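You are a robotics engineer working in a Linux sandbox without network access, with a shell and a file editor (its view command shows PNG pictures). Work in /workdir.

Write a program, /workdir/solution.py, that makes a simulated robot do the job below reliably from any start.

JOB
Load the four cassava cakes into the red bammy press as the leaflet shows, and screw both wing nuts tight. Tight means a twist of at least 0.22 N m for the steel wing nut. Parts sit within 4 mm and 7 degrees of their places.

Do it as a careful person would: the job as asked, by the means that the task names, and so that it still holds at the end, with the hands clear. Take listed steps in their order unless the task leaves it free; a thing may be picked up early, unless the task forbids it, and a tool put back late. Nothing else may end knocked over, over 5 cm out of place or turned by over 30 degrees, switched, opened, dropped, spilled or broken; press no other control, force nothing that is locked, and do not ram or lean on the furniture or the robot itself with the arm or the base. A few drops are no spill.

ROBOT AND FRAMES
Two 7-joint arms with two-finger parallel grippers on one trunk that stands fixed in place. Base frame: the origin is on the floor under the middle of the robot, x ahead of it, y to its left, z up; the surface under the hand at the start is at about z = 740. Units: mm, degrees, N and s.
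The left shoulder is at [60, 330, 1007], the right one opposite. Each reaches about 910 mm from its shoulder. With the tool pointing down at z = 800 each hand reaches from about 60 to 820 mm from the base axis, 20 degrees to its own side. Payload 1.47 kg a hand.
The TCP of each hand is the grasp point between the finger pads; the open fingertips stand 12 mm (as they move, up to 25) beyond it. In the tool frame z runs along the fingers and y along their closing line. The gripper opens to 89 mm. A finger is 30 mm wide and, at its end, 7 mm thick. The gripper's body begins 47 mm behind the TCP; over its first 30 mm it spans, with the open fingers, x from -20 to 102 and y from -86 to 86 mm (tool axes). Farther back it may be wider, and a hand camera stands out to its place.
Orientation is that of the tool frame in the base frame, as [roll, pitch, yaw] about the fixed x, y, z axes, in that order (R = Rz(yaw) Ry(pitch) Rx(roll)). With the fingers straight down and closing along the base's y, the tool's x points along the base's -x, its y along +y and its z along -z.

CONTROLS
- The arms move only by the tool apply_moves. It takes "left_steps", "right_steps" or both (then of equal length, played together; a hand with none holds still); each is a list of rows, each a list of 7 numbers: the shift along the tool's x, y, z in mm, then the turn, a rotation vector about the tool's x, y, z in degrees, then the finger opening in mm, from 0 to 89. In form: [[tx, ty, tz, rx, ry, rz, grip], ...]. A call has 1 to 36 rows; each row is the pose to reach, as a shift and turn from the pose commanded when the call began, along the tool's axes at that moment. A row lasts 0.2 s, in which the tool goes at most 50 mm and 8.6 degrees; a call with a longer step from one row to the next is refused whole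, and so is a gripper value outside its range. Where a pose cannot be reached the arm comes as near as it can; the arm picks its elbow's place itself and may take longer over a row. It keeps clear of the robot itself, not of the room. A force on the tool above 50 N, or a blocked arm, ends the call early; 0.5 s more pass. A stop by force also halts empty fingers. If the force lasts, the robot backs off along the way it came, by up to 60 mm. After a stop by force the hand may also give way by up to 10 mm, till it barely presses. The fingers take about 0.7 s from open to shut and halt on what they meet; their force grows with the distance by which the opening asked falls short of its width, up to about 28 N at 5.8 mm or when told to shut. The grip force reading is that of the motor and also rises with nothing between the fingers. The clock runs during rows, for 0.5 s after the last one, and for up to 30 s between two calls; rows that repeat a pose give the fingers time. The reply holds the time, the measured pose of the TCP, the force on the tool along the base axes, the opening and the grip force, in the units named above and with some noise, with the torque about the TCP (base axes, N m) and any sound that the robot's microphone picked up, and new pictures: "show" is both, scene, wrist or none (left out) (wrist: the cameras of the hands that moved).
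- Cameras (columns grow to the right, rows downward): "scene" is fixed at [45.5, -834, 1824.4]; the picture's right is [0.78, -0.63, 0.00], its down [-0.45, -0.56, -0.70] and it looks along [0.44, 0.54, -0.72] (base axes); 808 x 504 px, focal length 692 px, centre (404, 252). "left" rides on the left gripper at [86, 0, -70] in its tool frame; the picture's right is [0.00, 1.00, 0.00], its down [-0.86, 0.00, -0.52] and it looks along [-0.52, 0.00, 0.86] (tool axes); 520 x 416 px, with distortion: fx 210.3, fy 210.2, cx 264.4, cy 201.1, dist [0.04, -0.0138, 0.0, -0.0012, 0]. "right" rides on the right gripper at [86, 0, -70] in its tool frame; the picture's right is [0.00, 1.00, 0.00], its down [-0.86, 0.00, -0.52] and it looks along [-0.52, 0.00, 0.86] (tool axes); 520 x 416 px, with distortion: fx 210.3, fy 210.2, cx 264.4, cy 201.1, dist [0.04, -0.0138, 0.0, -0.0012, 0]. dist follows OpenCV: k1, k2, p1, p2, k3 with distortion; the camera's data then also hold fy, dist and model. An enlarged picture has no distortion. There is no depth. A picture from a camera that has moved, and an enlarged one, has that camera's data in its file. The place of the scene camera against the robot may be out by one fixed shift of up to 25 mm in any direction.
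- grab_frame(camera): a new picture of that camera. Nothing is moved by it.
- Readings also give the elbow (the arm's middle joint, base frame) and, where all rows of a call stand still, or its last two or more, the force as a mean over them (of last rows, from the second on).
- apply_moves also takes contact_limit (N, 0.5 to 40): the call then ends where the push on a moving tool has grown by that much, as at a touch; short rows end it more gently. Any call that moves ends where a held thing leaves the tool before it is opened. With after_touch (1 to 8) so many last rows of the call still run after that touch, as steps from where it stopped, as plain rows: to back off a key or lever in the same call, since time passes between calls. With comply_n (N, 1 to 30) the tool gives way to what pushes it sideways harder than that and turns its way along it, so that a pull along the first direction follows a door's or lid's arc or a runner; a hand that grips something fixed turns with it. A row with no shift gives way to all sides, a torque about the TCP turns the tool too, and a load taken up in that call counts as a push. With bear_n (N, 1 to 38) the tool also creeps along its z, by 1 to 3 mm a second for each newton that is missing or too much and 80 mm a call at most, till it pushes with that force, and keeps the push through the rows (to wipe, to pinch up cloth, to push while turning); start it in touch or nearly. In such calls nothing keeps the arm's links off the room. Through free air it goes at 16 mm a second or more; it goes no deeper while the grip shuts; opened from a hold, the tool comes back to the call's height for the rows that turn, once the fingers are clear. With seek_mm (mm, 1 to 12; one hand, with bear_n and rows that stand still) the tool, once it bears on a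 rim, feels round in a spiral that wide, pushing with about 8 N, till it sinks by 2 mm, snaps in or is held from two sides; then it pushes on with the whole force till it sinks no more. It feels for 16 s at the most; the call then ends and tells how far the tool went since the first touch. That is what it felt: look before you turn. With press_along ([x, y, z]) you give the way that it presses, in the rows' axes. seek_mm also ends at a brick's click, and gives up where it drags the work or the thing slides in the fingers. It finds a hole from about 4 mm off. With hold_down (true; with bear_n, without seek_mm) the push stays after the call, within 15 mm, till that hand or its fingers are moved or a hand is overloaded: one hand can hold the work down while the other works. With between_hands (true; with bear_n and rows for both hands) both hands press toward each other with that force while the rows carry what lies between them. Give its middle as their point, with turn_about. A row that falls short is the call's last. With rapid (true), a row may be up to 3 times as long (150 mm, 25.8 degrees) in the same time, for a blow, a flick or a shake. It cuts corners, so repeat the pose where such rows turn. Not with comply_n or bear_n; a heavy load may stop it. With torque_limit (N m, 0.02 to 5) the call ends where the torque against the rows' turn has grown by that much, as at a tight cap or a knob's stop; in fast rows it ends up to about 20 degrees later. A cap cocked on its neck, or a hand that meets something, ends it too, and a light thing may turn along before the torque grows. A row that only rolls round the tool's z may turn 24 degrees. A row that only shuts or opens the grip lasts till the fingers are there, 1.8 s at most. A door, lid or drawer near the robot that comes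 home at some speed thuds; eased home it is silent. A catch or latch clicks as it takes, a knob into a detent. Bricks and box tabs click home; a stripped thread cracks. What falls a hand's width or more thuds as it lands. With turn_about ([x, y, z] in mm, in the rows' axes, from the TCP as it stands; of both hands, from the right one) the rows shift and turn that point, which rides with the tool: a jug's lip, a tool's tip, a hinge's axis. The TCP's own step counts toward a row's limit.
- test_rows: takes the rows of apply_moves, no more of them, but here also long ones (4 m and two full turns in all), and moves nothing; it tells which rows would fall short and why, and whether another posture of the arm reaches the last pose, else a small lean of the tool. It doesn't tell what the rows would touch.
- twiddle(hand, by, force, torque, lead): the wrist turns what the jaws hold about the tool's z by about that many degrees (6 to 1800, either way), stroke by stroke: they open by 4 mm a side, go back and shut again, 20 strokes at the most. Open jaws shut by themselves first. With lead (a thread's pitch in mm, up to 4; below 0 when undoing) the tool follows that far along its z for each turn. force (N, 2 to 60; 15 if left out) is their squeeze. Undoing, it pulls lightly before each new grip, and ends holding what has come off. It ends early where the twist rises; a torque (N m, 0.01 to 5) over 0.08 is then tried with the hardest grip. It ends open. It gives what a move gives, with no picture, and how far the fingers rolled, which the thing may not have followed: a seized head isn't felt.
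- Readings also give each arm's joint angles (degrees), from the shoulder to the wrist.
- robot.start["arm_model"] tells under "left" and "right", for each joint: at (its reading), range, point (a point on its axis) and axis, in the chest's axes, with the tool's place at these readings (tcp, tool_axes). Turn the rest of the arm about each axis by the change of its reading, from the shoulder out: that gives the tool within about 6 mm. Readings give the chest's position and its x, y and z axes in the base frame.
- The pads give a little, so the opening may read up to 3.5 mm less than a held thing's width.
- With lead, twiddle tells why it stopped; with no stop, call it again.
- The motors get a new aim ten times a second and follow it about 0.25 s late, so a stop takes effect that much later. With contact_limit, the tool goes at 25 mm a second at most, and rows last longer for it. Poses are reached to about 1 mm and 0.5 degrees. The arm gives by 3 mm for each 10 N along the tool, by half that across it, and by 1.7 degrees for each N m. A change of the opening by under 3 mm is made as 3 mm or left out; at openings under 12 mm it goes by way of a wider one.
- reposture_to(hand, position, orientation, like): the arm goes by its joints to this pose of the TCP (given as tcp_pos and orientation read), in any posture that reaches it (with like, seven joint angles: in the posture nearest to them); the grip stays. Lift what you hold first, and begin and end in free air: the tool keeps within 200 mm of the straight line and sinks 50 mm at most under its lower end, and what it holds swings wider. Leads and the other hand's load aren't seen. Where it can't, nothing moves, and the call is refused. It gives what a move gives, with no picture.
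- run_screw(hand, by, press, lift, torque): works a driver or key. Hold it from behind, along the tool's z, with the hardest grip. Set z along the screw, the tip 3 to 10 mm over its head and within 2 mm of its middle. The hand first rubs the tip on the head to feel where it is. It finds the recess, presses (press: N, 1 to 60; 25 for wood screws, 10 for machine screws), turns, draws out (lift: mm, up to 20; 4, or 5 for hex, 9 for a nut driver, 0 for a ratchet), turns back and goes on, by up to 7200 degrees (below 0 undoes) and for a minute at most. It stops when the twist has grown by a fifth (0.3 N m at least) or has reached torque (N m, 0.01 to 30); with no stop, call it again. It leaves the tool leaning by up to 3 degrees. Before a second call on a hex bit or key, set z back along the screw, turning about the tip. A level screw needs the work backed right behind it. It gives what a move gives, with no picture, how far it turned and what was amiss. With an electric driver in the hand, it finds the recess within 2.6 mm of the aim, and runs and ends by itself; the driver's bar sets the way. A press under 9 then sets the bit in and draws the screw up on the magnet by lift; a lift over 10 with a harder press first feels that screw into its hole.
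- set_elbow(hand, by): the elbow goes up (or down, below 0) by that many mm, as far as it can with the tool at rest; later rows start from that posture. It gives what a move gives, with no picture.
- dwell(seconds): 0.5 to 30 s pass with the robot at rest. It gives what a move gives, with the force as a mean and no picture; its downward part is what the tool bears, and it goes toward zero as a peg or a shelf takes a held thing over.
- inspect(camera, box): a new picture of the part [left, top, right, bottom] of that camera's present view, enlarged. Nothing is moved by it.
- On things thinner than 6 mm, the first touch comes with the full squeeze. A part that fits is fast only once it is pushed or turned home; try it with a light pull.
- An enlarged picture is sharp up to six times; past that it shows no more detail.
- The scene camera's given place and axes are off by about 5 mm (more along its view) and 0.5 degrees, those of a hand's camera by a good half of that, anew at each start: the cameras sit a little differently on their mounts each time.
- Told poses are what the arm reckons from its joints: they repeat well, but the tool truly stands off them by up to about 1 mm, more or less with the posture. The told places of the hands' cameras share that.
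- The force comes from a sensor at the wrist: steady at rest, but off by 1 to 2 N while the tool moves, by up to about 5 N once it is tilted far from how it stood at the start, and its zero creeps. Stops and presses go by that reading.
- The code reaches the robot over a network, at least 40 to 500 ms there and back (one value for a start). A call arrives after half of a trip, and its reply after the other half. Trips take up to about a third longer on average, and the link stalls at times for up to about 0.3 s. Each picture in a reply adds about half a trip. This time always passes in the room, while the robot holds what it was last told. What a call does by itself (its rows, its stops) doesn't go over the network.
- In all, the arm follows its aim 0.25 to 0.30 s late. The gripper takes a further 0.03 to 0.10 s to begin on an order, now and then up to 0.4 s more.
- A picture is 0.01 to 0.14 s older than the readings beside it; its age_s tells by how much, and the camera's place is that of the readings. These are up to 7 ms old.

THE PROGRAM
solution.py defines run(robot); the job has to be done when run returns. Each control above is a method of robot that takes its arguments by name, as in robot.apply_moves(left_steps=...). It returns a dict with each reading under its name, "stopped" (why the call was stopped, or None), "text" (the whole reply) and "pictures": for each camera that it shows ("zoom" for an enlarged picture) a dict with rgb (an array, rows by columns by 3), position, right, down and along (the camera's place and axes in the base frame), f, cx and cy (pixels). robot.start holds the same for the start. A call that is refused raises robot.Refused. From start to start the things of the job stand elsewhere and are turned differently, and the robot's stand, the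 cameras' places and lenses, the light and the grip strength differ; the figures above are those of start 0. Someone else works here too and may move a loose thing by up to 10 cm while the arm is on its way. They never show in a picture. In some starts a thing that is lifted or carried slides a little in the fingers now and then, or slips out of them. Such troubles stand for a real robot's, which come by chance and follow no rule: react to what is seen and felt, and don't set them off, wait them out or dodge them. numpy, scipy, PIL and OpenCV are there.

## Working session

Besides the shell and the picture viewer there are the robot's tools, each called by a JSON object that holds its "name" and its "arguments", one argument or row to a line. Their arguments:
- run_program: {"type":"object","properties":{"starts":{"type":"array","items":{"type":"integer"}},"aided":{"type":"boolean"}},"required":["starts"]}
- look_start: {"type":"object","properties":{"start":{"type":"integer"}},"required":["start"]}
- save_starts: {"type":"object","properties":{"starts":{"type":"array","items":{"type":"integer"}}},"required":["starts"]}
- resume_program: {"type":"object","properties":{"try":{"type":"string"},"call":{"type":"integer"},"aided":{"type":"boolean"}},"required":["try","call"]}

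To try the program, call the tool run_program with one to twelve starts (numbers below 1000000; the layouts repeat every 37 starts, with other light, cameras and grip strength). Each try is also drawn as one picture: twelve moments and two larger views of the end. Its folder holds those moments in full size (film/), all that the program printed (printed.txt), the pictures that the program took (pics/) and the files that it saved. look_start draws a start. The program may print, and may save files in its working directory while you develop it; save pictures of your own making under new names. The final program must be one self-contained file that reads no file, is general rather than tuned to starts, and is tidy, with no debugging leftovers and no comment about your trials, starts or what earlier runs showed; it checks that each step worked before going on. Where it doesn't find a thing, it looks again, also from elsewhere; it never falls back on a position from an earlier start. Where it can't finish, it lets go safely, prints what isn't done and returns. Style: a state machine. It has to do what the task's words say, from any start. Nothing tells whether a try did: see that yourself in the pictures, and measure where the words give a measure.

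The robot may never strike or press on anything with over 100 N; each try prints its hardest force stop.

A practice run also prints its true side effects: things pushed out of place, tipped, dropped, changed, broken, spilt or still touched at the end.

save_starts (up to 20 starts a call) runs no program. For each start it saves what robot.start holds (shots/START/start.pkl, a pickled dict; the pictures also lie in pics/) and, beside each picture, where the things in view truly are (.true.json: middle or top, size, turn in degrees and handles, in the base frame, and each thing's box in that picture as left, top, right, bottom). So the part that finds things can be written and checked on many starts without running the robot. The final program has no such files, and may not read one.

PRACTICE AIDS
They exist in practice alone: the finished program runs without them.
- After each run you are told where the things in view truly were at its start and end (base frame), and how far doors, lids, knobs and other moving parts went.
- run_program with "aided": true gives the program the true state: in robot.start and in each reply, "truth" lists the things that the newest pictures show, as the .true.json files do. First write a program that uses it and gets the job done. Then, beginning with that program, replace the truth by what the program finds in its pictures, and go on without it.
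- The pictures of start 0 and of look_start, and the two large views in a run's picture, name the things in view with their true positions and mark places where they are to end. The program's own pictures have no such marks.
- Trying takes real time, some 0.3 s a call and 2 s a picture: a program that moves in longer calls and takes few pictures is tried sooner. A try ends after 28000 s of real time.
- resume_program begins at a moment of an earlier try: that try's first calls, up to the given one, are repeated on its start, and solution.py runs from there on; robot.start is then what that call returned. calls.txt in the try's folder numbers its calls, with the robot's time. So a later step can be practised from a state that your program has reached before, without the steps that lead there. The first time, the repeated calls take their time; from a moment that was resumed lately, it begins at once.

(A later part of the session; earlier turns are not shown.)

```bash
cd /workdir && sed -n 225,262p src/d_world.py; cat dev/lib.py | head -120; cat dev/straytest.py
```

```text
            gaps.append(np.maximum(body.distance(points, 30), hollow).min())
        return min(gaps)

    def sunk(self, pose):
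        """Whether a cake at this pose is down in a seated ring, where no finger can take it."""
        middle = pose(SHAPES["cake"].middle)
        return middle[2] < RIM["cake"] + 2 and any(
            flat_distance(middle, ring.middle) < 10 for ring in self.seated("ring").values())

    def refined(self, views, name, pose):
        """The pose of a large thing by its edges, in the view that shows most of them."""
        fits = [view.locate(SHAPES[name], [pose], 6, screens=self.screens(pose.p, but=[SHAPES[name]]))
                for view in views if len(view.visible(SHAPES[name], pose)[0]) > 30]
        fits = [fit for fit in fits if fit.quality > GOOD_FIT and fit.pose.gap(pose)[0] < 10]
        return max(fits, key=lambda fit: fit.quality * fit.count).pose if fits else pose

    def find_fixtures(self, views):
        """Finds the press, the tray and the leaflet by colour and size."""
        if "press" not in self.fixtures:
            red = top_view(views, lambda r, g, b: r > 1.5 * np.maximum(g, b), PLATE_TOP - 2)
            pose, score = best_rectangle(red, *PLATE_HALF, np.arange(0, 180, 4.0))
            if score < 0.5:
                return
            self.fixtures["press"] = self.refined(views, "press", pose)

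        blue = top_view(views, lambda r, g, b: b > 1.5 * r, TRAY_TOP - 3)
        pose, score = best_rectangle(blue, TRAY_HALF, TRAY_HALF, np.arange(0, 90, 4.0), self.on_table(MAP, 40))
        if score > 0.4:
            self.fixtures["tray"] = self.refined(views, "tray", pose)

        white = top_view(views, lambda r, g, b: np.minimum(r, b) > 1.3, TABLE)
        pose, score = best_rectangle(white, LEAFLET_WIDTH / 2, 7, np.arange(-150, -30, 4.0), self.on_table(MAP, 40))
        if score > 0.3:
            self.fixtures["leaflet"] = self.refined(views, "leaflet", pose @ Pose([0, -7, 0]))

    def find_bar(self, views):
        """Finds the bar, while it is loose, by colour and size."""
        if self.seated("bar"):
import glob,json,pickle,sys,time
import numpy as np
from PIL import Image
np.set_printoptions(precision=2,suppress=True,linewidth=200)
for _f in sorted(glob.glob('/workdir/src/*.py')): exec(compile(open(_f).read(),_f,'exec'))
sys.path.insert(0,'/workdir/dev')
from mont import mont
def load(path):
    path=path[:-4] if path.endswith('.png') else path
    d=json.load(open(path+'.json')); d['rgb']=np.array(Image.open(path+'.png').convert('RGB')); return d
def overlay(v,shape,pose,im=None,col=(0,255,0),k=1,screens=()):
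    im=cv2.resize(v.rgb,None,fx=k,fy=k,interpolation=cv2.INTER_CUBIC) if im is None else im
    P,_=v.visible(shape,pose,screens)
    for u in (v.project(pose(P))+.5)*k-.5: cv2.circle(im,(int(u[0]*16),int(u[1]*16)),14,col,-1,cv2.LINE_AA,4)
    return im
import harness; harness.NS=globals()
def zooms(R):
    ns=[int(l[1:l.index(']')]) for l in open(R+'/log.txt') if ' inspect ' in l]
    return dict(zip(ns[::-1],sorted(glob.glob(R+'/pics/*_zoom.png'),key=lambda f:int(os.path.basename(f).split('_')[0]))[::-1]))
def state_before(R,n):
    fs=[f for f in sorted(glob.glob(R+'/st/*.pkl'),key=os.path.getmtime) if int(os.path.basename(f).split('_')[0])<n]
    return harness.restore(fs[-1])[0]
def viewof(R,n,job=None):
    job=job or state_before(R,n); pic=load(zooms(R)[n]); pose=None
    import re
    name=None
    for l in open(R+'/log.txt'):
        k=int(l[1:l.index(']')])
        if k==n and ' inspect ' in l: name=l.split()[1]
    for l in open(R+'/log.txt'):
        k=int(l[1:l.index(']')])
        m=re.match(r'\[\d+\] '+name+r' .* t\d+ (\[.*?\]) (\[.*?\]) F .* op \S* (\S+) ',l)
        if m and k<n: pose=Pose(eval(m[1]),Rotation.from_euler('xyz',eval(m[2]),degrees=True).as_matrix()); op=float(m[3])
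    h=[h for h in job.hands if h.name[0]==name][0]
    v=View(pic,h.correction,[(Shape(finger_solids(op)+PALM),pose)]); v.tool=pose; v.opening=op
    return v
import os
class Stop(Exception): pass
IMS=[]
def note(*a): print('   ',*a)
def draw(v,shape,pose,screens=(),again=False):
    im=overlay(v,shape,pose,IMS.pop() if again and IMS else None,(0,255,255) if again else (0,255,0),1,screens); IMS.append(im)
def readings_at(R,n):
    import re
    out={}
    for l in open(R+'/log.txt'):
        m=re.match(r'\[(\d+)\] ([lr]) .* t\d+ (\[.*?\]) (\[.*?\]) F .* op \S* (\S+) (\S+) q (\[.*?\])',l)
        if m and int(m[1])<n:
            h='left' if m[2]=='l' else 'right'
            out.update({h+'_tcp_pos':eval(m[3]),h+'_orientation':eval(m[4]),h+'_opening':float(m[5]),h+'_gripper_force':float(m[6]),h+'_joint angles':eval(m[7])})
    return out
def mock(R,n):
    """the job as it was before inspect call n; inspect gives the saved pictures, a move raises Stop"""
    job=state_before(R,n); Z=zooms(R); k=[n]
    class Rb:
        Refused=KeyError
        def inspect(s,**kw):
            if k[0] not in Z: raise Stop()
            k[0]+=1; return {'pictures':{'zoom':load(Z[k[0]-1])}}
        def apply_moves(s,**kw): raise Stop()
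    job.robot=Rb()
    for h in job.hands: h.robot=job.robot
    job.hands[0].readings.update(readings_at(R,n))
    return job
def calls(R,pat):
    import re
    return [int(l[1:l.index(']')]) for l in open(R+'/log.txt') if re.search(pat,l)]
def sheet(name,cols=4,w=400):
    ims=[cv2.resize(i,(w,w*4//5),interpolation=cv2.INTER_AREA) for i in IMS]
    while len(ims)%cols: ims.append(ims[0]*0)
    Image.fromarray(np.vstack([np.hstack(ims[i:i+cols]) for i in range(0,len(ims),cols)])).save('/workdir/view/'+name+'.png')
def job_from_log(R,n):
    """a stand-in job (no st/ files): corrections and press from the log, parts from truth.txt"""
    import re,types
    w=World(); hands=[]
    for l in open(R+'/log.txt'):
        m=re.match(r'\[\d+\] # calibrated (\w+) \w+ \[(.*?)\] \[(.*?)\]',l)
        if m: hands.append(types.SimpleNamespace(name=m[1],correction=np.array(m[2].split(),float))); p=np.array(m[3].split(),float)
    w.fixtures['press']=Pose(p,about_z(90.)); w.fixtures['leaflet']=Pose(p+(203,0,0),about_z(-90.))
    T={int(l.split()[0]):eval(l.split(' ',1)[1]) for l in open(R+'/truth.txt')}
    for k in sorted(T):
        if k>n: break
        for a,c,y,t in T[k]:
            if a=='tray': w.fixtures['tray']=Pose([c[0],c[1],740],about_z(y))
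            elif a in COUNT and a!='nut' and all(flat_distance(q.middle,c)>5 for q in w.parts): w.parts.append(Part(a,SHAPES[a].resting(about_z(y if a=='bar' else 0.),c,744 if a=='cake' else 740),9))
    return types.SimpleNamespace(world=w,hands=hands)
"""straytest.py RUNNO...: lost-part identification on all pictures that show a part astray on the press"""
import sys,re; sys.path.insert(0,'/workdir/dev')
from lib import *
import lib
from multiprocessing import Pool
V='-v' in sys.argv
if not V: lib.note=lambda *a:None
HOME={'ring':778,'cake':771,'plunger':802}
def cases(R):
    if not os.path.exists(R+'/truth.txt'): return []
    T={int(l.split()[0]):eval(l.split(' ',1)[1]) for l in open(R+'/truth.txt')}
    st=None; out=[]; seen={}; press=None
    for l in open(R+'/log.txt'):
        n=int(l[1:l.index(']')]); w=l.split()
        if w[1]=='==': st=w[2]
        m=re.match(r'\[\d+\] # calibrated (\w+) \w+ \[(.*?)\] \[(.*?)\]',l)
        if m: press=np.array(m[3].split(),float)
        if ' inspect ' in l and st in('search','fetch') and n in T and press is not None:
            for a,c,y,t in T[n]:
                if a in COUNT and a!='bar' and abs(c[0]-press[0])<55 and abs(c[1]-press[1])<185 and c[2]>764:
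                    home=a in HOME and abs(c[2]-HOME[a])<2 and min(t,180-t)<6 and abs(c[0]-press[0])<4 or a=='nut' and c[2]>850 and t<12 and abs(c[0]-press[0])<5
                    k=next((o for o in out if o[2]==a and np.linalg.norm(np.subtract(o[3],c))<2.5 and abs(o[4]-t)<4),None)
                    if home: continue
                    if k: k[1].append(n)
                    else: out.append((R,[n],a,c,t))
    return out
def one(case):
    R,ns,a,c,t=case; c=np.array(c,float); vs=[]; n=[]
    for k in ns[:8]:
        j=state_before(R,k); v=viewof(R,k,j)
        if v.contains(v.project(c),25) and angle_between(v.eye-c,UP)<55 and len(vs)<3 and all(angle_between(v.eye-c,o.eye-c)>8 for o in vs): vs.append(v); n.append(k); w=j.world
    if not vs: return None
    v=vs[0]
    w.parts=[p for p in w.parts if not (p.kind==a and p.slot is None and (p.propped or flat_distance(p.middle,c)<60))]
    if a not in w.missing(): return None
    old=list(w.parts); t0=time.time(); [(w.observe(u),w.find_small_things(u,a)) for u in vs]
    if a in w.missing(): w.find_propped(vs,a)
    new=[p for p in w.parts if p not in old and p.kind==a]
    s=f'{R[5:]} {n} {a} true {c} t{t} sc{v.scale(c):.1f}: '
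    if not new: return 'none',s+'none',time.time()-t0
    p=min(new,key=lambda p:np.linalg.norm(p.middle-c)); e=p.middle-c; ray=unit(c-v.eye); tt=min(t,180-t) if a in('ring','cake') else t
    across=np.linalg.norm(e-ray*(e@ray)); ok=across<5 and abs(p.pose.lean-tt)<14
    return 'ok' if ok and abs(e@ray)<6 else 'depth' if ok else 'wrong',s+f'across {across:.0f} along {e@ray:.0f} lean {p.pose.lean:.0f}',time.time()-t0
if __name__=='__main__':
    C=[c for r in sys.argv[1:] if r[0]=='0' for R in sorted(glob.glob(f'runs/{r}*')) for c in cases(R)]
    only=[int(a[1:]) for a in sys.argv if a[0]=='@']
    if only: C=[c for c in C if set(c[1])&set(only)]
    res=[r for r in (map(one,C) if V else Pool(os.cpu_count()).map(one,C,1)) if r]
    for k,s,_ in res:
        if 1: print(k,s)
    print({k:sum(r[0]==k for r in res) for k in('ok','depth','wrong','none')},'time',np.mean([r[2] for r in res]).round(1))
```

```bash
cd /workdir && cat src/e_hand.py; cat dev/res.sh; cat dev/devsol.py; cat dev/harness.py
```

```text
# ---------------------------------------------------------------- the arms

# From this height on an arm may swing by its joints.
CLEAR_HEIGHT = 1020.0


class Trouble(Exception):
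    """A step did not work out; the job looks again and goes on from what it then sees."""


class NoWay(Trouble):
    """An arm has found no free way to its goal, and has not moved."""


def tool_axes(yaw, tilt):
    """Fingers down with the camera trailing the heading yaw; tilt leans the fingers toward it."""
    return about_z(yaw) @ turn(np.multiply.outer(tilt, [0.0, -1.0, 0.0])) @ np.diag([-1.0, 1.0, -1.0])


def straight(start, end, step):
    """Poses along the straight way from one pose to another, at most step mm apart."""
    vector = turn_vector(start.R.T @ end.R)
    count = int(max(np.linalg.norm(end.p - start.p) / step, np.linalg.norm(vector) / min(step, 7))) + 1
    return [Pose(start.p + (end.p - start.p) * s, start.R @ turn(vector * s)) for s in np.arange(1, count + 1) / count]


class Hand:
    """One arm with its gripper and camera."""

    def __init__(self, robot, name, readings, world):
        self.robot, self.name, self.readings, self.world = robot, name, readings, world
        self.side = 1 if name == "left" else -1
        self.shoulder = np.add(readings["chest position"], (60, 330 * self.side, 0))
        self.asked = min(89.0, self.read("opening"))
        self.correction, self.calibrated = np.zeros(6), False
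        place = self.shoulder + (500, 250 * self.side, 50)
        self.parking = Pose(place, tool_axes(heading(place - self.shoulder) + 90 * self.side, 0.0))

    def read(self, name):
        return self.readings[f"{self.name}_{name}"]

    @property
    def pose(self):
        return Pose(self.read("tcp_pos"), Rotation.from_euler("xyz", self.read("orientation"), degrees=True).as_matrix())

    def command(self, control, **arguments):
        reply = getattr(self.robot, control)(**arguments)
        self.readings.update(reply)
        return reply

    @property
    def gripping(self):
        return self.read("gripper_force") > 0.6

    # Reach

    def twist_of(self, positions, axes):
        """The tool's yaw against the arm's bearing, 0 to 360 over the range of the last joint."""
        return self.side * (heading(axes[..., 1]) - 90 - heading(positions - self.shoulder)) % 360

    @property
    def twist(self):
        joint = 180 + self.read("joint angles")[6]
        return joint + wrap(self.twist_of(self.pose.p, self.pose.R) - joint)

    @property
    def winding(self):
        """How far the upper arm has wound out of the posture with the elbow on top."""
        return abs(self.read("joint angles")[2])

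    def slack(self, positions, axes):
        """How far tool poses lie inside the arm's range, in mm or degrees; below 0 is outside."""
        z = axes[..., 2]
        wrist = positions - 247 * z - self.shoulder
        outward = toward(heading(wrist))
        forearm = outward
        for _ in range(3):
            inward = unit(dot(forearm, z)[..., None] * z - forearm)
            arm = wrist + 76 * inward
            length = np.linalg.norm(arm, axis=-1)
            drop = (np.arccos(np.clip((length ** 2 + 351 ** 2 - 298 ** 2) / (2 * 351 * length), -1, 1))
                    + np.radians(12.7) - np.arcsin(arm[..., 2] / length))[..., None]
            forearm = toward(heading(arm)) * np.cos(drop) - UP * np.sin(drop)
        return np.minimum.reduce([
            638 - length, flat_norm(arm) - 190, flat_norm(wrist + self.shoulder) - 290,
            3 * (angle_between(axes[..., 0], inward) - 10), 3 * (angle_between(z, forearm) - 18),
            angle_between(inward, outward) - 85])

    def gaps(self, positions, axes, opening, without=None, load=None, swept=False):
        """For each tool pose, the free room round each point of the hand and of its load."""
        points, room = hand_points(round(opening), swept)
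        if load is not None:
            points, room = np.vstack([points, load]), np.r_[room, np.zeros(len(load))]
        cloud = positions[:, None] + points @ np.swapaxes(axes, 1, 2)
        return self.world.distance(cloud, 26, without) - room, cloud[..., 2] - TABLE - room

    # Moving

    def follow(self, poses, **options):
        """Moves through the poses; gives the reason if the robot stopped on the way."""
        poses = list(poses)
        while poses:
            here, rows = self.pose, [np.zeros(6)]
            while poses and len(rows) <= 36:
                row = np.r_[here.local(poses[0].p), turn_vector(here.R.T @ poses[0].R)]
                if len(rows) > 1 and (np.linalg.norm(row[3:]) > 150 or np.linalg.norm(row[3:] - rows[-1][3:]) > 8.5):
                    break
                rows.append(row)
                poses.pop(0)
            steps = [[*map(float, row), float(self.asked)] for row in rows[1:]]
            stopped = self.command("apply_moves", **{f"{self.name}_steps": steps}, **options)["stopped"]
            if stopped:
                return stopped
        return None

    def go(self, poses):
        """Follows the poses through free air and checks that it has arrived."""
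        goal = poses[-1]
        stopped = self.follow([*poses, goal])
        if not stopped and 3 < self.pose.gap(goal)[0] < 20:
            stopped = self.follow([*straight(self.pose, goal, 10), goal])
        distance, angle = self.pose.gap(goal)
        if stopped or distance > 7 or angle > 3:
            raise Trouble(stopped or f"the {self.name} arm fell {distance:.0f} mm and {angle:.0f} degrees short")

    def go_straight(self, goal, step=20):
        self.go(straight(self.pose, goal, step))

    def settle(self, goal, tolerance=0.35):
        """Takes out what is left of the level distance to the goal."""
        for _ in range(3):
            if flat_distance(self.pose.p, goal.p) > tolerance:
                self.go([goal])

    def lower(self, goal, force, step=1.5):
        """Goes down gently until it is at the goal or meets this force; gives what is left."""
        self.follow(straight(self.pose, goal, step), contact_limit=force)
        return self.pose.p[2] - goal.p[2]

    def seek(self, width):
        """Bears down lightly and feels round in a spiral for the hole under what it holds."""
        down = (-UP @ self.pose.R).tolist()
        self.follow([self.pose] * 2, bear_n=4.5, seek_mm=width, press_along=down)

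    def wiggle(self):
        """Bears down a little and sways what it holds, so that it slips off a ledge."""
        pose = self.pose.raised(-1)
        swayed = [pose.turned(about_z(angle), pose.p) for angle in (0.8, -0.8)]
        swayed += [pose.shifted(side * pose.R[:, axis]) for axis in (1, 0) for side in (1.3, -1.3)]
        self.follow([*(pose for pose in swayed for _ in range(3)), pose])

    def rub(self, pose, force):
        """Bears down with this force and twists the fingers to and fro."""
        angles = np.r_[8:48:8, 48:-48:-8, -48:1:8].astype(float)
        self.follow([pose.turned(about_z(angle), pose.p) for angle in angles], bear_n=force)

    def roll(self, by, step, torque):
        """Turns the hand about its axis along the thread; tells whether this torque stopped it."""
        angles = np.linspace(0, by, min(36, int(abs(by) / step) + 1) + 1)[1:].tolist()
        steps = [[0.0, 0.0, max(0.0, angle) / 360 * THREAD_PITCH, 0.0, 0.0, angle, self.asked] for angle in angles]
        stopped = self.command("apply_moves", **{f"{self.name}_steps": steps}, torque_limit=torque)["stopped"]
        if stopped and "torque" not in stopped:
            raise Trouble(stopped)
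        return bool(stopped)

    def set_opening(self, opening, rows=1):
        self.asked = float(np.clip(opening, 0, 89))
        self.follow([self.pose] * rows)

    def pinch(self, width):
        """Shuts on something soft from close by, with about 2 N, and gives it time to settle."""
        for squeeze in (4.0, 5.5):
            for opening in (width + 3, width - squeeze, width - squeeze):
                self.set_opening(opening, rows=3)
            if self.read("gripper_force") > 0.9:
                return

    def snatch(self):
        """Shuts step by step on something that has turned between the fingers; tells whether it is held."""
        for opening in np.arange(2.0, self.asked - 3, 6)[::-1]:
            self.set_opening(opening)
        return self.gripping and self.read("opening") > 8

    def travel(self, goal, opening=None, load=None):
        """Rises, swings round the shoulder as low as is safe, and sinks to the goal."""
        opening = self.asked if opening is None else opening
        start = self.pose
        way = self.way(start, goal, max(opening, self.read("opening")), load)
        rise = straight(start, way[0], 20) + way[:1] if way[0].p[2] > start.p[2] + 1 else []
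        if rise and opening != self.asked:
            self.go(rise)
            rise = []
        self.asked = opening
        sink = way[-1:] + straight(way[-1], goal, 20) if way[-1].p[2] > goal.p[2] + 1 else []
        self.go(rise + way + sink)

    def way(self, start, goal, opening, load):
        def described(pose, twist):
            offset = pose.p - self.shoulder
            yaw = heading(offset) + self.side * twist
            tilt = np.degrees(np.arctan2(pose.axis @ toward(yaw), -pose.axis[2]))
            return np.r_[heading(offset), flat_norm(offset), twist, tilt, turn_vector(tool_axes(yaw, tilt).T @ pose.R)]

        a, b = described(start, self.twist), described(goal, self.twist_of(goal.p, goal.R))
        least = min(0.0, self.slack(start.p, start.R), self.slack(goal.p, goal.R)) - 2
        fine = np.linspace(0, 1, 400)[:, None]
        early, late, first, middle, last = (np.clip(n * fine - k, 0, 1) for n, k in ((2, 0), (2, 1), (3, 0), (3, 1), (3, 2)))
        # When the twist changes, when the old tilt goes and when the new one comes.
        timings = ((fine, fine, fine), (early, early, early), (late, late, late), (middle, first, last))
        options = sorted((z + 0.2 * bulge + 2 * arch + 8 * timing, z, bulge, arch, timing)
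                         for z in np.arange(min(start.p[2], goal.p[2]), 1150, 12)
                         for bulge, arch in product((0, 80, 170), (0, 80)) for timing in range(len(timings)))
        shapes, bow = {}, np.sin(np.pi * fine)
        for _, z, bulge, arch, timing in options:
            if (bulge, timing) not in shapes:
                twisted, gone, come = timings[timing]
                values = (a * (1 - np.hstack([fine, fine, twisted, *[gone] * 4]))
                          + b * np.hstack([fine, fine, twisted, *[come] * 4]))
                radius = values[:, 1:2] - bulge * bow
                axes = tool_axes(values[:, 0] + self.side * values[:, 2], values[:, 3]) @ turn(values[:, 4:])
                shapes[bulge, timing] = self.shoulder + toward(values[:, 0]) * radius, axes
            positions, axes = shapes[bulge, timing]
            positions[:, 2] = np.linspace(max(z, start.p[2]), max(z, goal.p[2]), len(fine)) + arch * bow[:, 0]
            turned = np.linalg.norm(np.diff(axes, axis=0), axis=(1, 2)) / np.radians(6.5) / np.sqrt(2)
            progress = np.r_[0, np.cumsum(np.maximum(np.linalg.norm(np.diff(positions, axis=0), axis=1) / 32, turned))]
            rows = np.searchsorted(progress, np.linspace(0, progress[-1], int(progress[-1]) + 2)).clip(max=len(fine) - 1)
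            positions, axes = positions[rows], axes[rows]
            if self.slack(positions, axes).min() > least:
                around, above = self.gaps(positions, axes, opening, load=load, swept=True)
                if around.min() > 11 and above.min() > 50:
                    return [Pose(p, R) for p, R in zip(positions, axes)]
        raise NoWay(f"the {self.name} arm has no free way")

    def untangle(self):
        """Brings the joints back to their usual posture, at the parking place."""
        if self.pose.p[2] < CLEAR_HEIGHT:
            self.go_straight(self.pose.raised(CLEAR_HEIGHT + 10 - self.pose.p[2]))
        orientation = Rotation.from_matrix(self.parking.R).as_euler("xyz", degrees=True)
        self.command("reposture_to", hand=self.name, position=self.parking.p.tolist(),
                     orientation=orientation.tolist(), like=[-27.0, 12.0, 0.0, 85.0, 0.0, 80.0, -90.0])

    def park(self):
        try:
            if self.pose.gap(self.parking)[0] > 10 and not (self.winding > 20 and self.pose.p[2] > CLEAR_HEIGHT):
                self.travel(self.parking)
        except NoWay:
            self.untangle()
        if self.winding > 20:
            self.untangle()

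    # Looking

    def view(self, box):
        reply = self.robot.inspect(camera=self.name, box=[int(value) for value in box])
        fingers = Shape(finger_solids(self.read("opening")) + PALM)
        return View(reply["pictures"]["zoom"], self.correction, [(fingers, self.pose)])

    def look(self, point, radius):
        """An enlarged picture of what lies within the radius of this point."""
        there = (self.pose @ Pose(CAMERA_PLACE, CAMERA_AXES)).local(point)
        half = np.array([5, 4]) * np.clip(round(radius * CAMERA_FOCAL / there[2] / 4), 9, 52)
        centre = np.clip((there[:2] / there[2] * CAMERA_FOCAL + CAMERA_CENTRE).round(), half, CAMERA_SIZE - half)
        return self.view([*(centre - half), *(centre + half)])

    def viewpoint(self, point, distance, twists, slant=20):
        """The easiest pose from which the camera sees the point that far off the tool's axis."""
        twists, tilts = (grid.ravel() for grid in np.meshgrid(twists, np.arange(-30.0, 31, 10)))
        axes = tool_axes(heading(point - self.shoulder) + self.side * twists, tilts)
        positions = point - axes @ (CAMERA_PLACE + distance * turn([0, -slant, 0]) @ UP)
        around, above = self.gaps(positions, axes, 89, swept=True)
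        slack = self.slack(positions, axes)
        costs = np.abs(tilts) + np.maximum(0, 25 - slack) + 0.05 * np.abs(self.twist_of(positions, axes) - self.twist)
        costs[(slack < 0) | (around.min(1) < 12) | (above.min(1) < 55)] = np.inf
        best = costs.argmin()
        return Pose(positions[best], axes[best]) if np.isfinite(costs[best]) else None

    def calibrate(self, trust):
        """Finds how the camera sits on the hand, from the press's drain holes seen from three sides.

        The press's pose is fitted along, within trust (mm) of where it was thought to be.
        """
        press, sightings = self.world.press, []
        point = press([np.clip(press.local(self.shoulder)[0] - 20, -1, 1) * 33, 0, PLATE_TOP - TABLE])
        for first in (20, 100, 180, 260):
            pose = self.viewpoint(point, 200, np.arange(first, first + 51, 10.0)) if len(sightings) < 3 else None
            if pose:
                self.travel(pose)
                view = self.look(point, 110)
                places, pixels = drain_holes(view, press)
                sightings += [(view, places, pixels)] * (len(places) >= 9)
        if not sightings:
            return

        def moved(x):
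            return Pose(press.p + (x[6], x[7], 0), about_z(x[8]) @ press.R)

        def misses(x):
            found = [(view.correct(x[:6]).project(moved(x)(places)) - pixels).ravel() for view, places, pixels in sightings]
            return np.concatenate([*found, 0.7 * x / (4, 4, 4, 0.5, 0.5, 0.5, trust, trust, trust / 8)])

        x = least_squares(misses, np.zeros(9), loss="soft_l1", f_scale=0.5).x
        if np.median(np.abs(misses(x))) < 1:
            self.correction, self.calibrated = x[:6], True
            self.world.fixtures["press"] = moved(x)


#!/bin/bash
# res.sh [pickle] [kinds] -> writes the dev solution.py, resuming from that state / only those kinds
cp /workdir/dev/devsol.py /workdir/solution.py
[ -n "$1" ] && sed -i "s#^RESUME=None#RESUME='$(realpath $1)'#" /workdir/solution.py
[ -n "$2" ] && sed -i "s#^ONLY=None#ONLY='$2'#" /workdir/solution.py
grep -E '^(RESUME|ONLY)' /workdir/solution.py
import sys; sys.path.insert(0,'/workdir/dev')
import harness
from harness import *
sources(globals()); harness.NS=globals()
RESUME=None
ONLY=None
if ONLY:
    Job.next_kind=lambda self: next((k for k in ONLY.split(',') if self.world.free_slots(k)),None)
    Job.screw=lambda self: None
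    Job.finish=lambda self: print('left',[k for k in ONLY.split(',') if self.world.free_slots(k)])
def run(robot):
    robot=Spy(robot)
    if RESUME:
        old,state=restore(RESUME)
        fresh=Job.__new__(Job); r=type('R',(),{'start':old.hands[0].readings})(); Job.__init__(fresh,r)
        for k,v in vars(fresh).items():
            if not hasattr(old,k): setattr(old,k,v)
        for h,g in zip(old.hands,fresh.hands):
            h.parking=g.parking
            for k,v in vars(g).items():
                if not hasattr(h,k): setattr(h,k,v)
        for p in old.world.parts:
            if not hasattr(p,'propped'): p.propped=False
        old.run(state)
    else: Job(robot).run()
    print('real',round(time.time()-robot.t0),round(robot.real),'calls',robot.n)
"""dev only: wraps the robot, logs calls, exposes truth"""
import glob,time,pickle,sys,traceback,os,io
import numpy as np, cv2
np.set_printoptions(precision=2,suppress=True,linewidth=220)
SPY=[None]
def sources(ns,upto='z'):
    for f in sorted(glob.glob('/workdir/src/*.py')):
        if f.split('/')[-1][0]<=upto: exec(compile(open(f).read(),f,'exec'),ns)
def note(*a):
    if SPY[0]: SPY[0].log('#',*a)
LAST=[None]
def draw(v,shape,pose,screens=(),again=False):
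    if not SPY[0]: return
    im=LAST[0] if again and LAST[0] is not None else v.rgb.copy(); LAST[0]=im
    P,_=v.visible(shape,pose,screens)
    for u in v.project(pose(P)): cv2.circle(im,(int(u[0]*16),int(u[1]*16)),20,(0,255,255) if again else (0,255,0),-1,cv2.LINE_AA,4)
    os.makedirs('dbg',exist_ok=True); cv2.imwrite(f'dbg/{SPY[0].n:03d}.jpg',im[...,::-1])
NS={}
class P(pickle.Pickler):
    def persistent_id(s,o):
        if isinstance(o,Spy): return ('robot',)
        if isinstance(o,type) and NS.get(o.__name__) is o: return ('cls',o.__name__)
        if isinstance(o,NS['View']): return ('none',)
        if isinstance(o,NS['Shape']):
            for k,v in NS['SHAPES'].items():
                if v is o: return ('shape',k)
        if isinstance(o,dict) and 'rgb' in o: return ('none',)
class U(pickle.Unpickler):
    def persistent_load(s,i):
        return {'robot':lambda:SPY[0],'cls':lambda:NS[i[1]],'none':lambda:None,'shape':lambda:NS['SHAPES'][i[1]]}[i[0]]()
def stage(job,state):
    s=SPY[0]; s.log('==',state,f'real {time.time()-s.t0:.0f}')
    job.planner.known={}
    os.makedirs('st',exist_ok=True)
    with open(f'st/{s.n:03d}_{state}.pkl','wb') as f: P(f).dump(job)
def restore(path):
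    job=U(open(path,'rb')).load(); n,state=os.path.basename(path)[:-4].split('_',1)
    if SPY[0]: SPY[0].n=int(n)
    return job,state
class Spy:
    def __init__(s,robot):
        s._r=robot; s.start=robot.start; s.Refused=robot.Refused; s.n=0; s.f=open('log.txt','w',buffering=1); s.seen=[]; s.t0=time.time(); s.real=0; SPY[0]=s
    def log(s,*a): print(f'[{s.n}]',*a,file=s.f)
    def __getattr__(s,name):
        fn=getattr(s._r,name)
        def call(**kw):
            t=time.time()
            try: r=fn(**kw)
            except s.Refused as e: s.log('REFUSED',name,e); raise
            s.real+=time.time()-t; s.n+=1
            h='left' if ('left_steps' in kw or kw.get('hand')=='left' or kw.get('camera')=='left') else 'right'
            if 'truth' in r: s.seen=r['truth']
            o={k:v for k,v in kw.items() if not k.endswith('_steps') and k not in('hand','camera','position','orientation','like','press_along')}
            if name=='inspect':
                s.log(h[0],'inspect',kw['box'])
                if s.seen:
                    with open('truth.txt','a') as f: print(s.n,[(t['name'].split()[-1],t['centre'],t['yaw'],t['tilt']) for t in s.seen],file=f)
                return r
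            n=len(kw.get(h+'_steps',[])); g=kw[h+'_steps'][-1][6] if n else ''
            if h+'_tcp_pos' in r:
                s.log(h[0],name[:5],n,o or '',f"t{r['clock']:.0f}",r[h+'_tcp_pos'],r[h+'_orientation'],'F',r[h+'_force'],'op',g and round(g,1),r[h+'_opening'],r[h+'_gripper_force'],'q',[round(a) for a in r[h+'_joint angles']],(r.get('stopped') or '')[:150], *(['SOUND',r[k]] for k in r if 'sound' in k))
            if name in('twiddle','run_screw') or 'seek_mm' in kw: s.log('   ',{k:v for k,v in r.items() if not k.startswith(('left','right','chest','pictures','text','truth'))},'T',r[h+'_torque'])
            return r
        return call
```

```bash
cd /workdir && for s in 7012 7021 7014; do echo == $s; grep -E '^\[[0-9]+\] (==|#)' runs/061_start$s/log.txt | grep -v -E 'target|held|lowered|in slot' | tail -n 400 | awk '{print substr($0,1,150)}' | uniq -f1 | head -n 0; ls runs/061_start$s/st | tail -n 30 | tr '\n' ' '; echo; done; python dev/straytest.py 061 | tail -n 40
```

```text
== 7012
225_search.pkl 229_choose.pkl 229_fetch.pkl 231_search.pkl 233_choose.pkl 233_fetch.pkl 235_search.pkl 237_choose.pkl 237_fetch.pkl 239_search.pkl 243_choose.pkl 243_fetch.pkl 245_search.pkl 249_choose.pkl 249_fetch.pkl 252_search.pkl 256_choose.pkl 256_fetch.pkl 259_search.pkl 263_choose.pkl 263_fetch.pkl 266_search.pkl 270_choose.pkl 270_fetch.pkl 272_search.pkl 276_choose.pkl 276_fetch.pkl 278_search.pkl 280_choose.pkl 280_fetch.pkl 
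== 7021
254_search.pkl 258_choose.pkl 258_fetch.pkl 262_search.pkl 264_choose.pkl 264_fetch.pkl 266_search.pkl 268_choose.pkl 268_fetch.pkl 270_search.pkl 272_choose.pkl 272_fetch.pkl 274_search.pkl 276_choose.pkl 276_fetch.pkl 278_search.pkl 280_choose.pkl 280_fetch.pkl 282_search.pkl 287_choose.pkl 287_fetch.pkl 289_search.pkl 294_choose.pkl 294_fetch.pkl 298_search.pkl 302_choose.pkl 302_survey.pkl 321_choose.pkl 321_survey.pkl 341_choose.pkl 
== 7014
092_check.pkl 093_choose.pkl 093_fetch.pkl 093_unload.pkl 098_carry.pkl 101_recover.pkl 103_search.pkl 105_choose.pkl 105_fetch.pkl 112_carry.pkl 113_set_in.pkl 116_release.pkl 118_check.pkl 119_choose.pkl 119_fetch.pkl 125_carry.pkl 126_set_down.pkl 129_release.pkl 131_check.pkl 132_choose.pkl 132_survey.pkl 153_choose.pkl 153_survey.pkl 174_choose.pkl 174_survey.pkl 194_choose.pkl 194_survey.pkl 214_choose.pkl 214_survey.pkl 238_choose.pkl 
ok 061_start7013 [127, 129] ring true [ 631. -224.  788.] t76 sc2.0: across 1 along -1 lean 76
{'ok': 1, 'depth': 0, 'wrong': 0, 'none': 0} time 8.4
```

```bash
cd /workdir && grep -E '^\[[0-9]+\] (==|#)' runs/061_start7012/log.txt | awk '{n=substr($1,2)+0; if(n>=170 && n<250) print substr($0,1,170)}' | head -70; ls runs/061_start7012/dbg | tail -30 | tr '\n' ' '
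```

```text
[170] # pick shift [0 0 0] False
[170] == search real 385
[172] # target 0.68 137 [ 0.1  -0.07  0.3 ]
[172] # in slot cake 2 0.35 26 [-0.06  0.32  0.17] lean 0.0
[172] # missing []
[172] == choose real 390
[172] # move cake right None 147 [ 568.11 -175.61  761.18] 95 tilt 30 53
[172] == fetch real 392
[174] # pick shift [0 0 0] False
[174] == search real 397
[176] # target 0.7 136 [ 0.14 -0.15  0.37]
[176] # in slot cake 2 0.35 26 [-0.06 -0.79 -0.62] lean 0.0
[176] # missing []
[176] == choose real 402
[176] # move cake right None 187 [ 568.25 -175.6   761.16] 95 tilt 30 53
[176] == fetch real 406
[178] # pick shift [0 0 0] False
[178] == search real 412
[180] # target 0.71 136 [-0.04 -0.05  0.37]
[180] # in slot cake 2 0.36 25 [ 0.34 -0.83 -0.27] lean 0.1
[180] # missing []
[180] == choose real 418
[180] # move cake right None 227 [ 568.14 -175.79  761.19] 95 tilt 30 53
[180] == fetch real 419
[182] # pick shift [0 0 0] False
[182] == search real 424
[184] # target 0.71 136 [0.16 0.01 0.36]
[184] # in slot cake 2 0.32 25 [ 0.26 -0.2   0.07] lean 0.1
[184] # missing []
[184] == choose real 428
[184] # move cake right None 267 [ 568.28 -175.73  761.22] 96 tilt 30 53
[184] == fetch real 431
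[186] # pick shift [0 0 0] False
[186] == search real 436
[188] # target 0.7 137 [ 0.03 -0.08  0.36]
[188] # in slot cake 2 0.38 24 [ 1.08 -1.11 -0.28] lean 0.1
[188] # missing []
[188] == choose real 440
[188] # move cake left None 42 [ 568.2  -175.98  761.24] 96 tilt 30 30
[188] == fetch real 443
[191] # pick shift [0 0 0] False
[191] == search real 456
[193] # target 0.77 186 [-0.05 -1.34  0.21]
[193] # in slot cake 2 0.27 30 [2.65 0.52 0.34] lean 0.1
[193] # missing ['cake']
[196] # target 0.93 184 [0.68 0.16 0.17]
[196] # in slot cake 2 0.35 40 [-1.05  0.86 -0.05] lean 0.0
[196] # missing []
[196] == choose real 478
[196] # move cake right None 156 [ 566.2  -178.84  760.98] 86 tilt 20 53
[196] == fetch real 481
[200] # pick shift [0 0 0] False
[200] == search real 491
[202] # target 0.8 49 [-1.01  1.35  0.06]
[202] # in slot cake 2 0.0 0 [0. 0. 0.] lean 0.0
[202] # missing []
[202] == choose real 498
[202] # move cake right None 172 [ 568.07 -175.88  761.2 ] 89 tilt 0 58
[202] == fetch real 501
[204] # pick shift [0 0 0] False
[204] == search real 506
[206] # target 0.67 137 [ 0.27 -0.17  0.26]
[206] # in slot cake 2 0.48 27 [ 0.33 -1.03 -0.83] lean 0.1
[206] # missing []
[206] == choose real 514
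[206] # move cake left None 44 [ 568.31 -175.78  761.17] 95 tilt 30 30
[206] == fetch real 530
[209] # pick shift [0 0 0] False
[209] == search real 547
[211] # target 0.81 140 [ 0.47 -1.55  0.43]
218.jpg 220.jpg 222.jpg 225.jpg 227.jpg 229.jpg 231.jpg 233.jpg 235.jpg 237.jpg 239.jpg 241.jpg 243.jpg 245.jpg 247.jpg 249.jpg 252.jpg 254.jpg 256.jpg 259.jpg 261.jpg 263.jpg 266.jpg 268.jpg 270.jpg 272.jpg 274.jpg 276.jpg 278.jpg 280.jpg 
```

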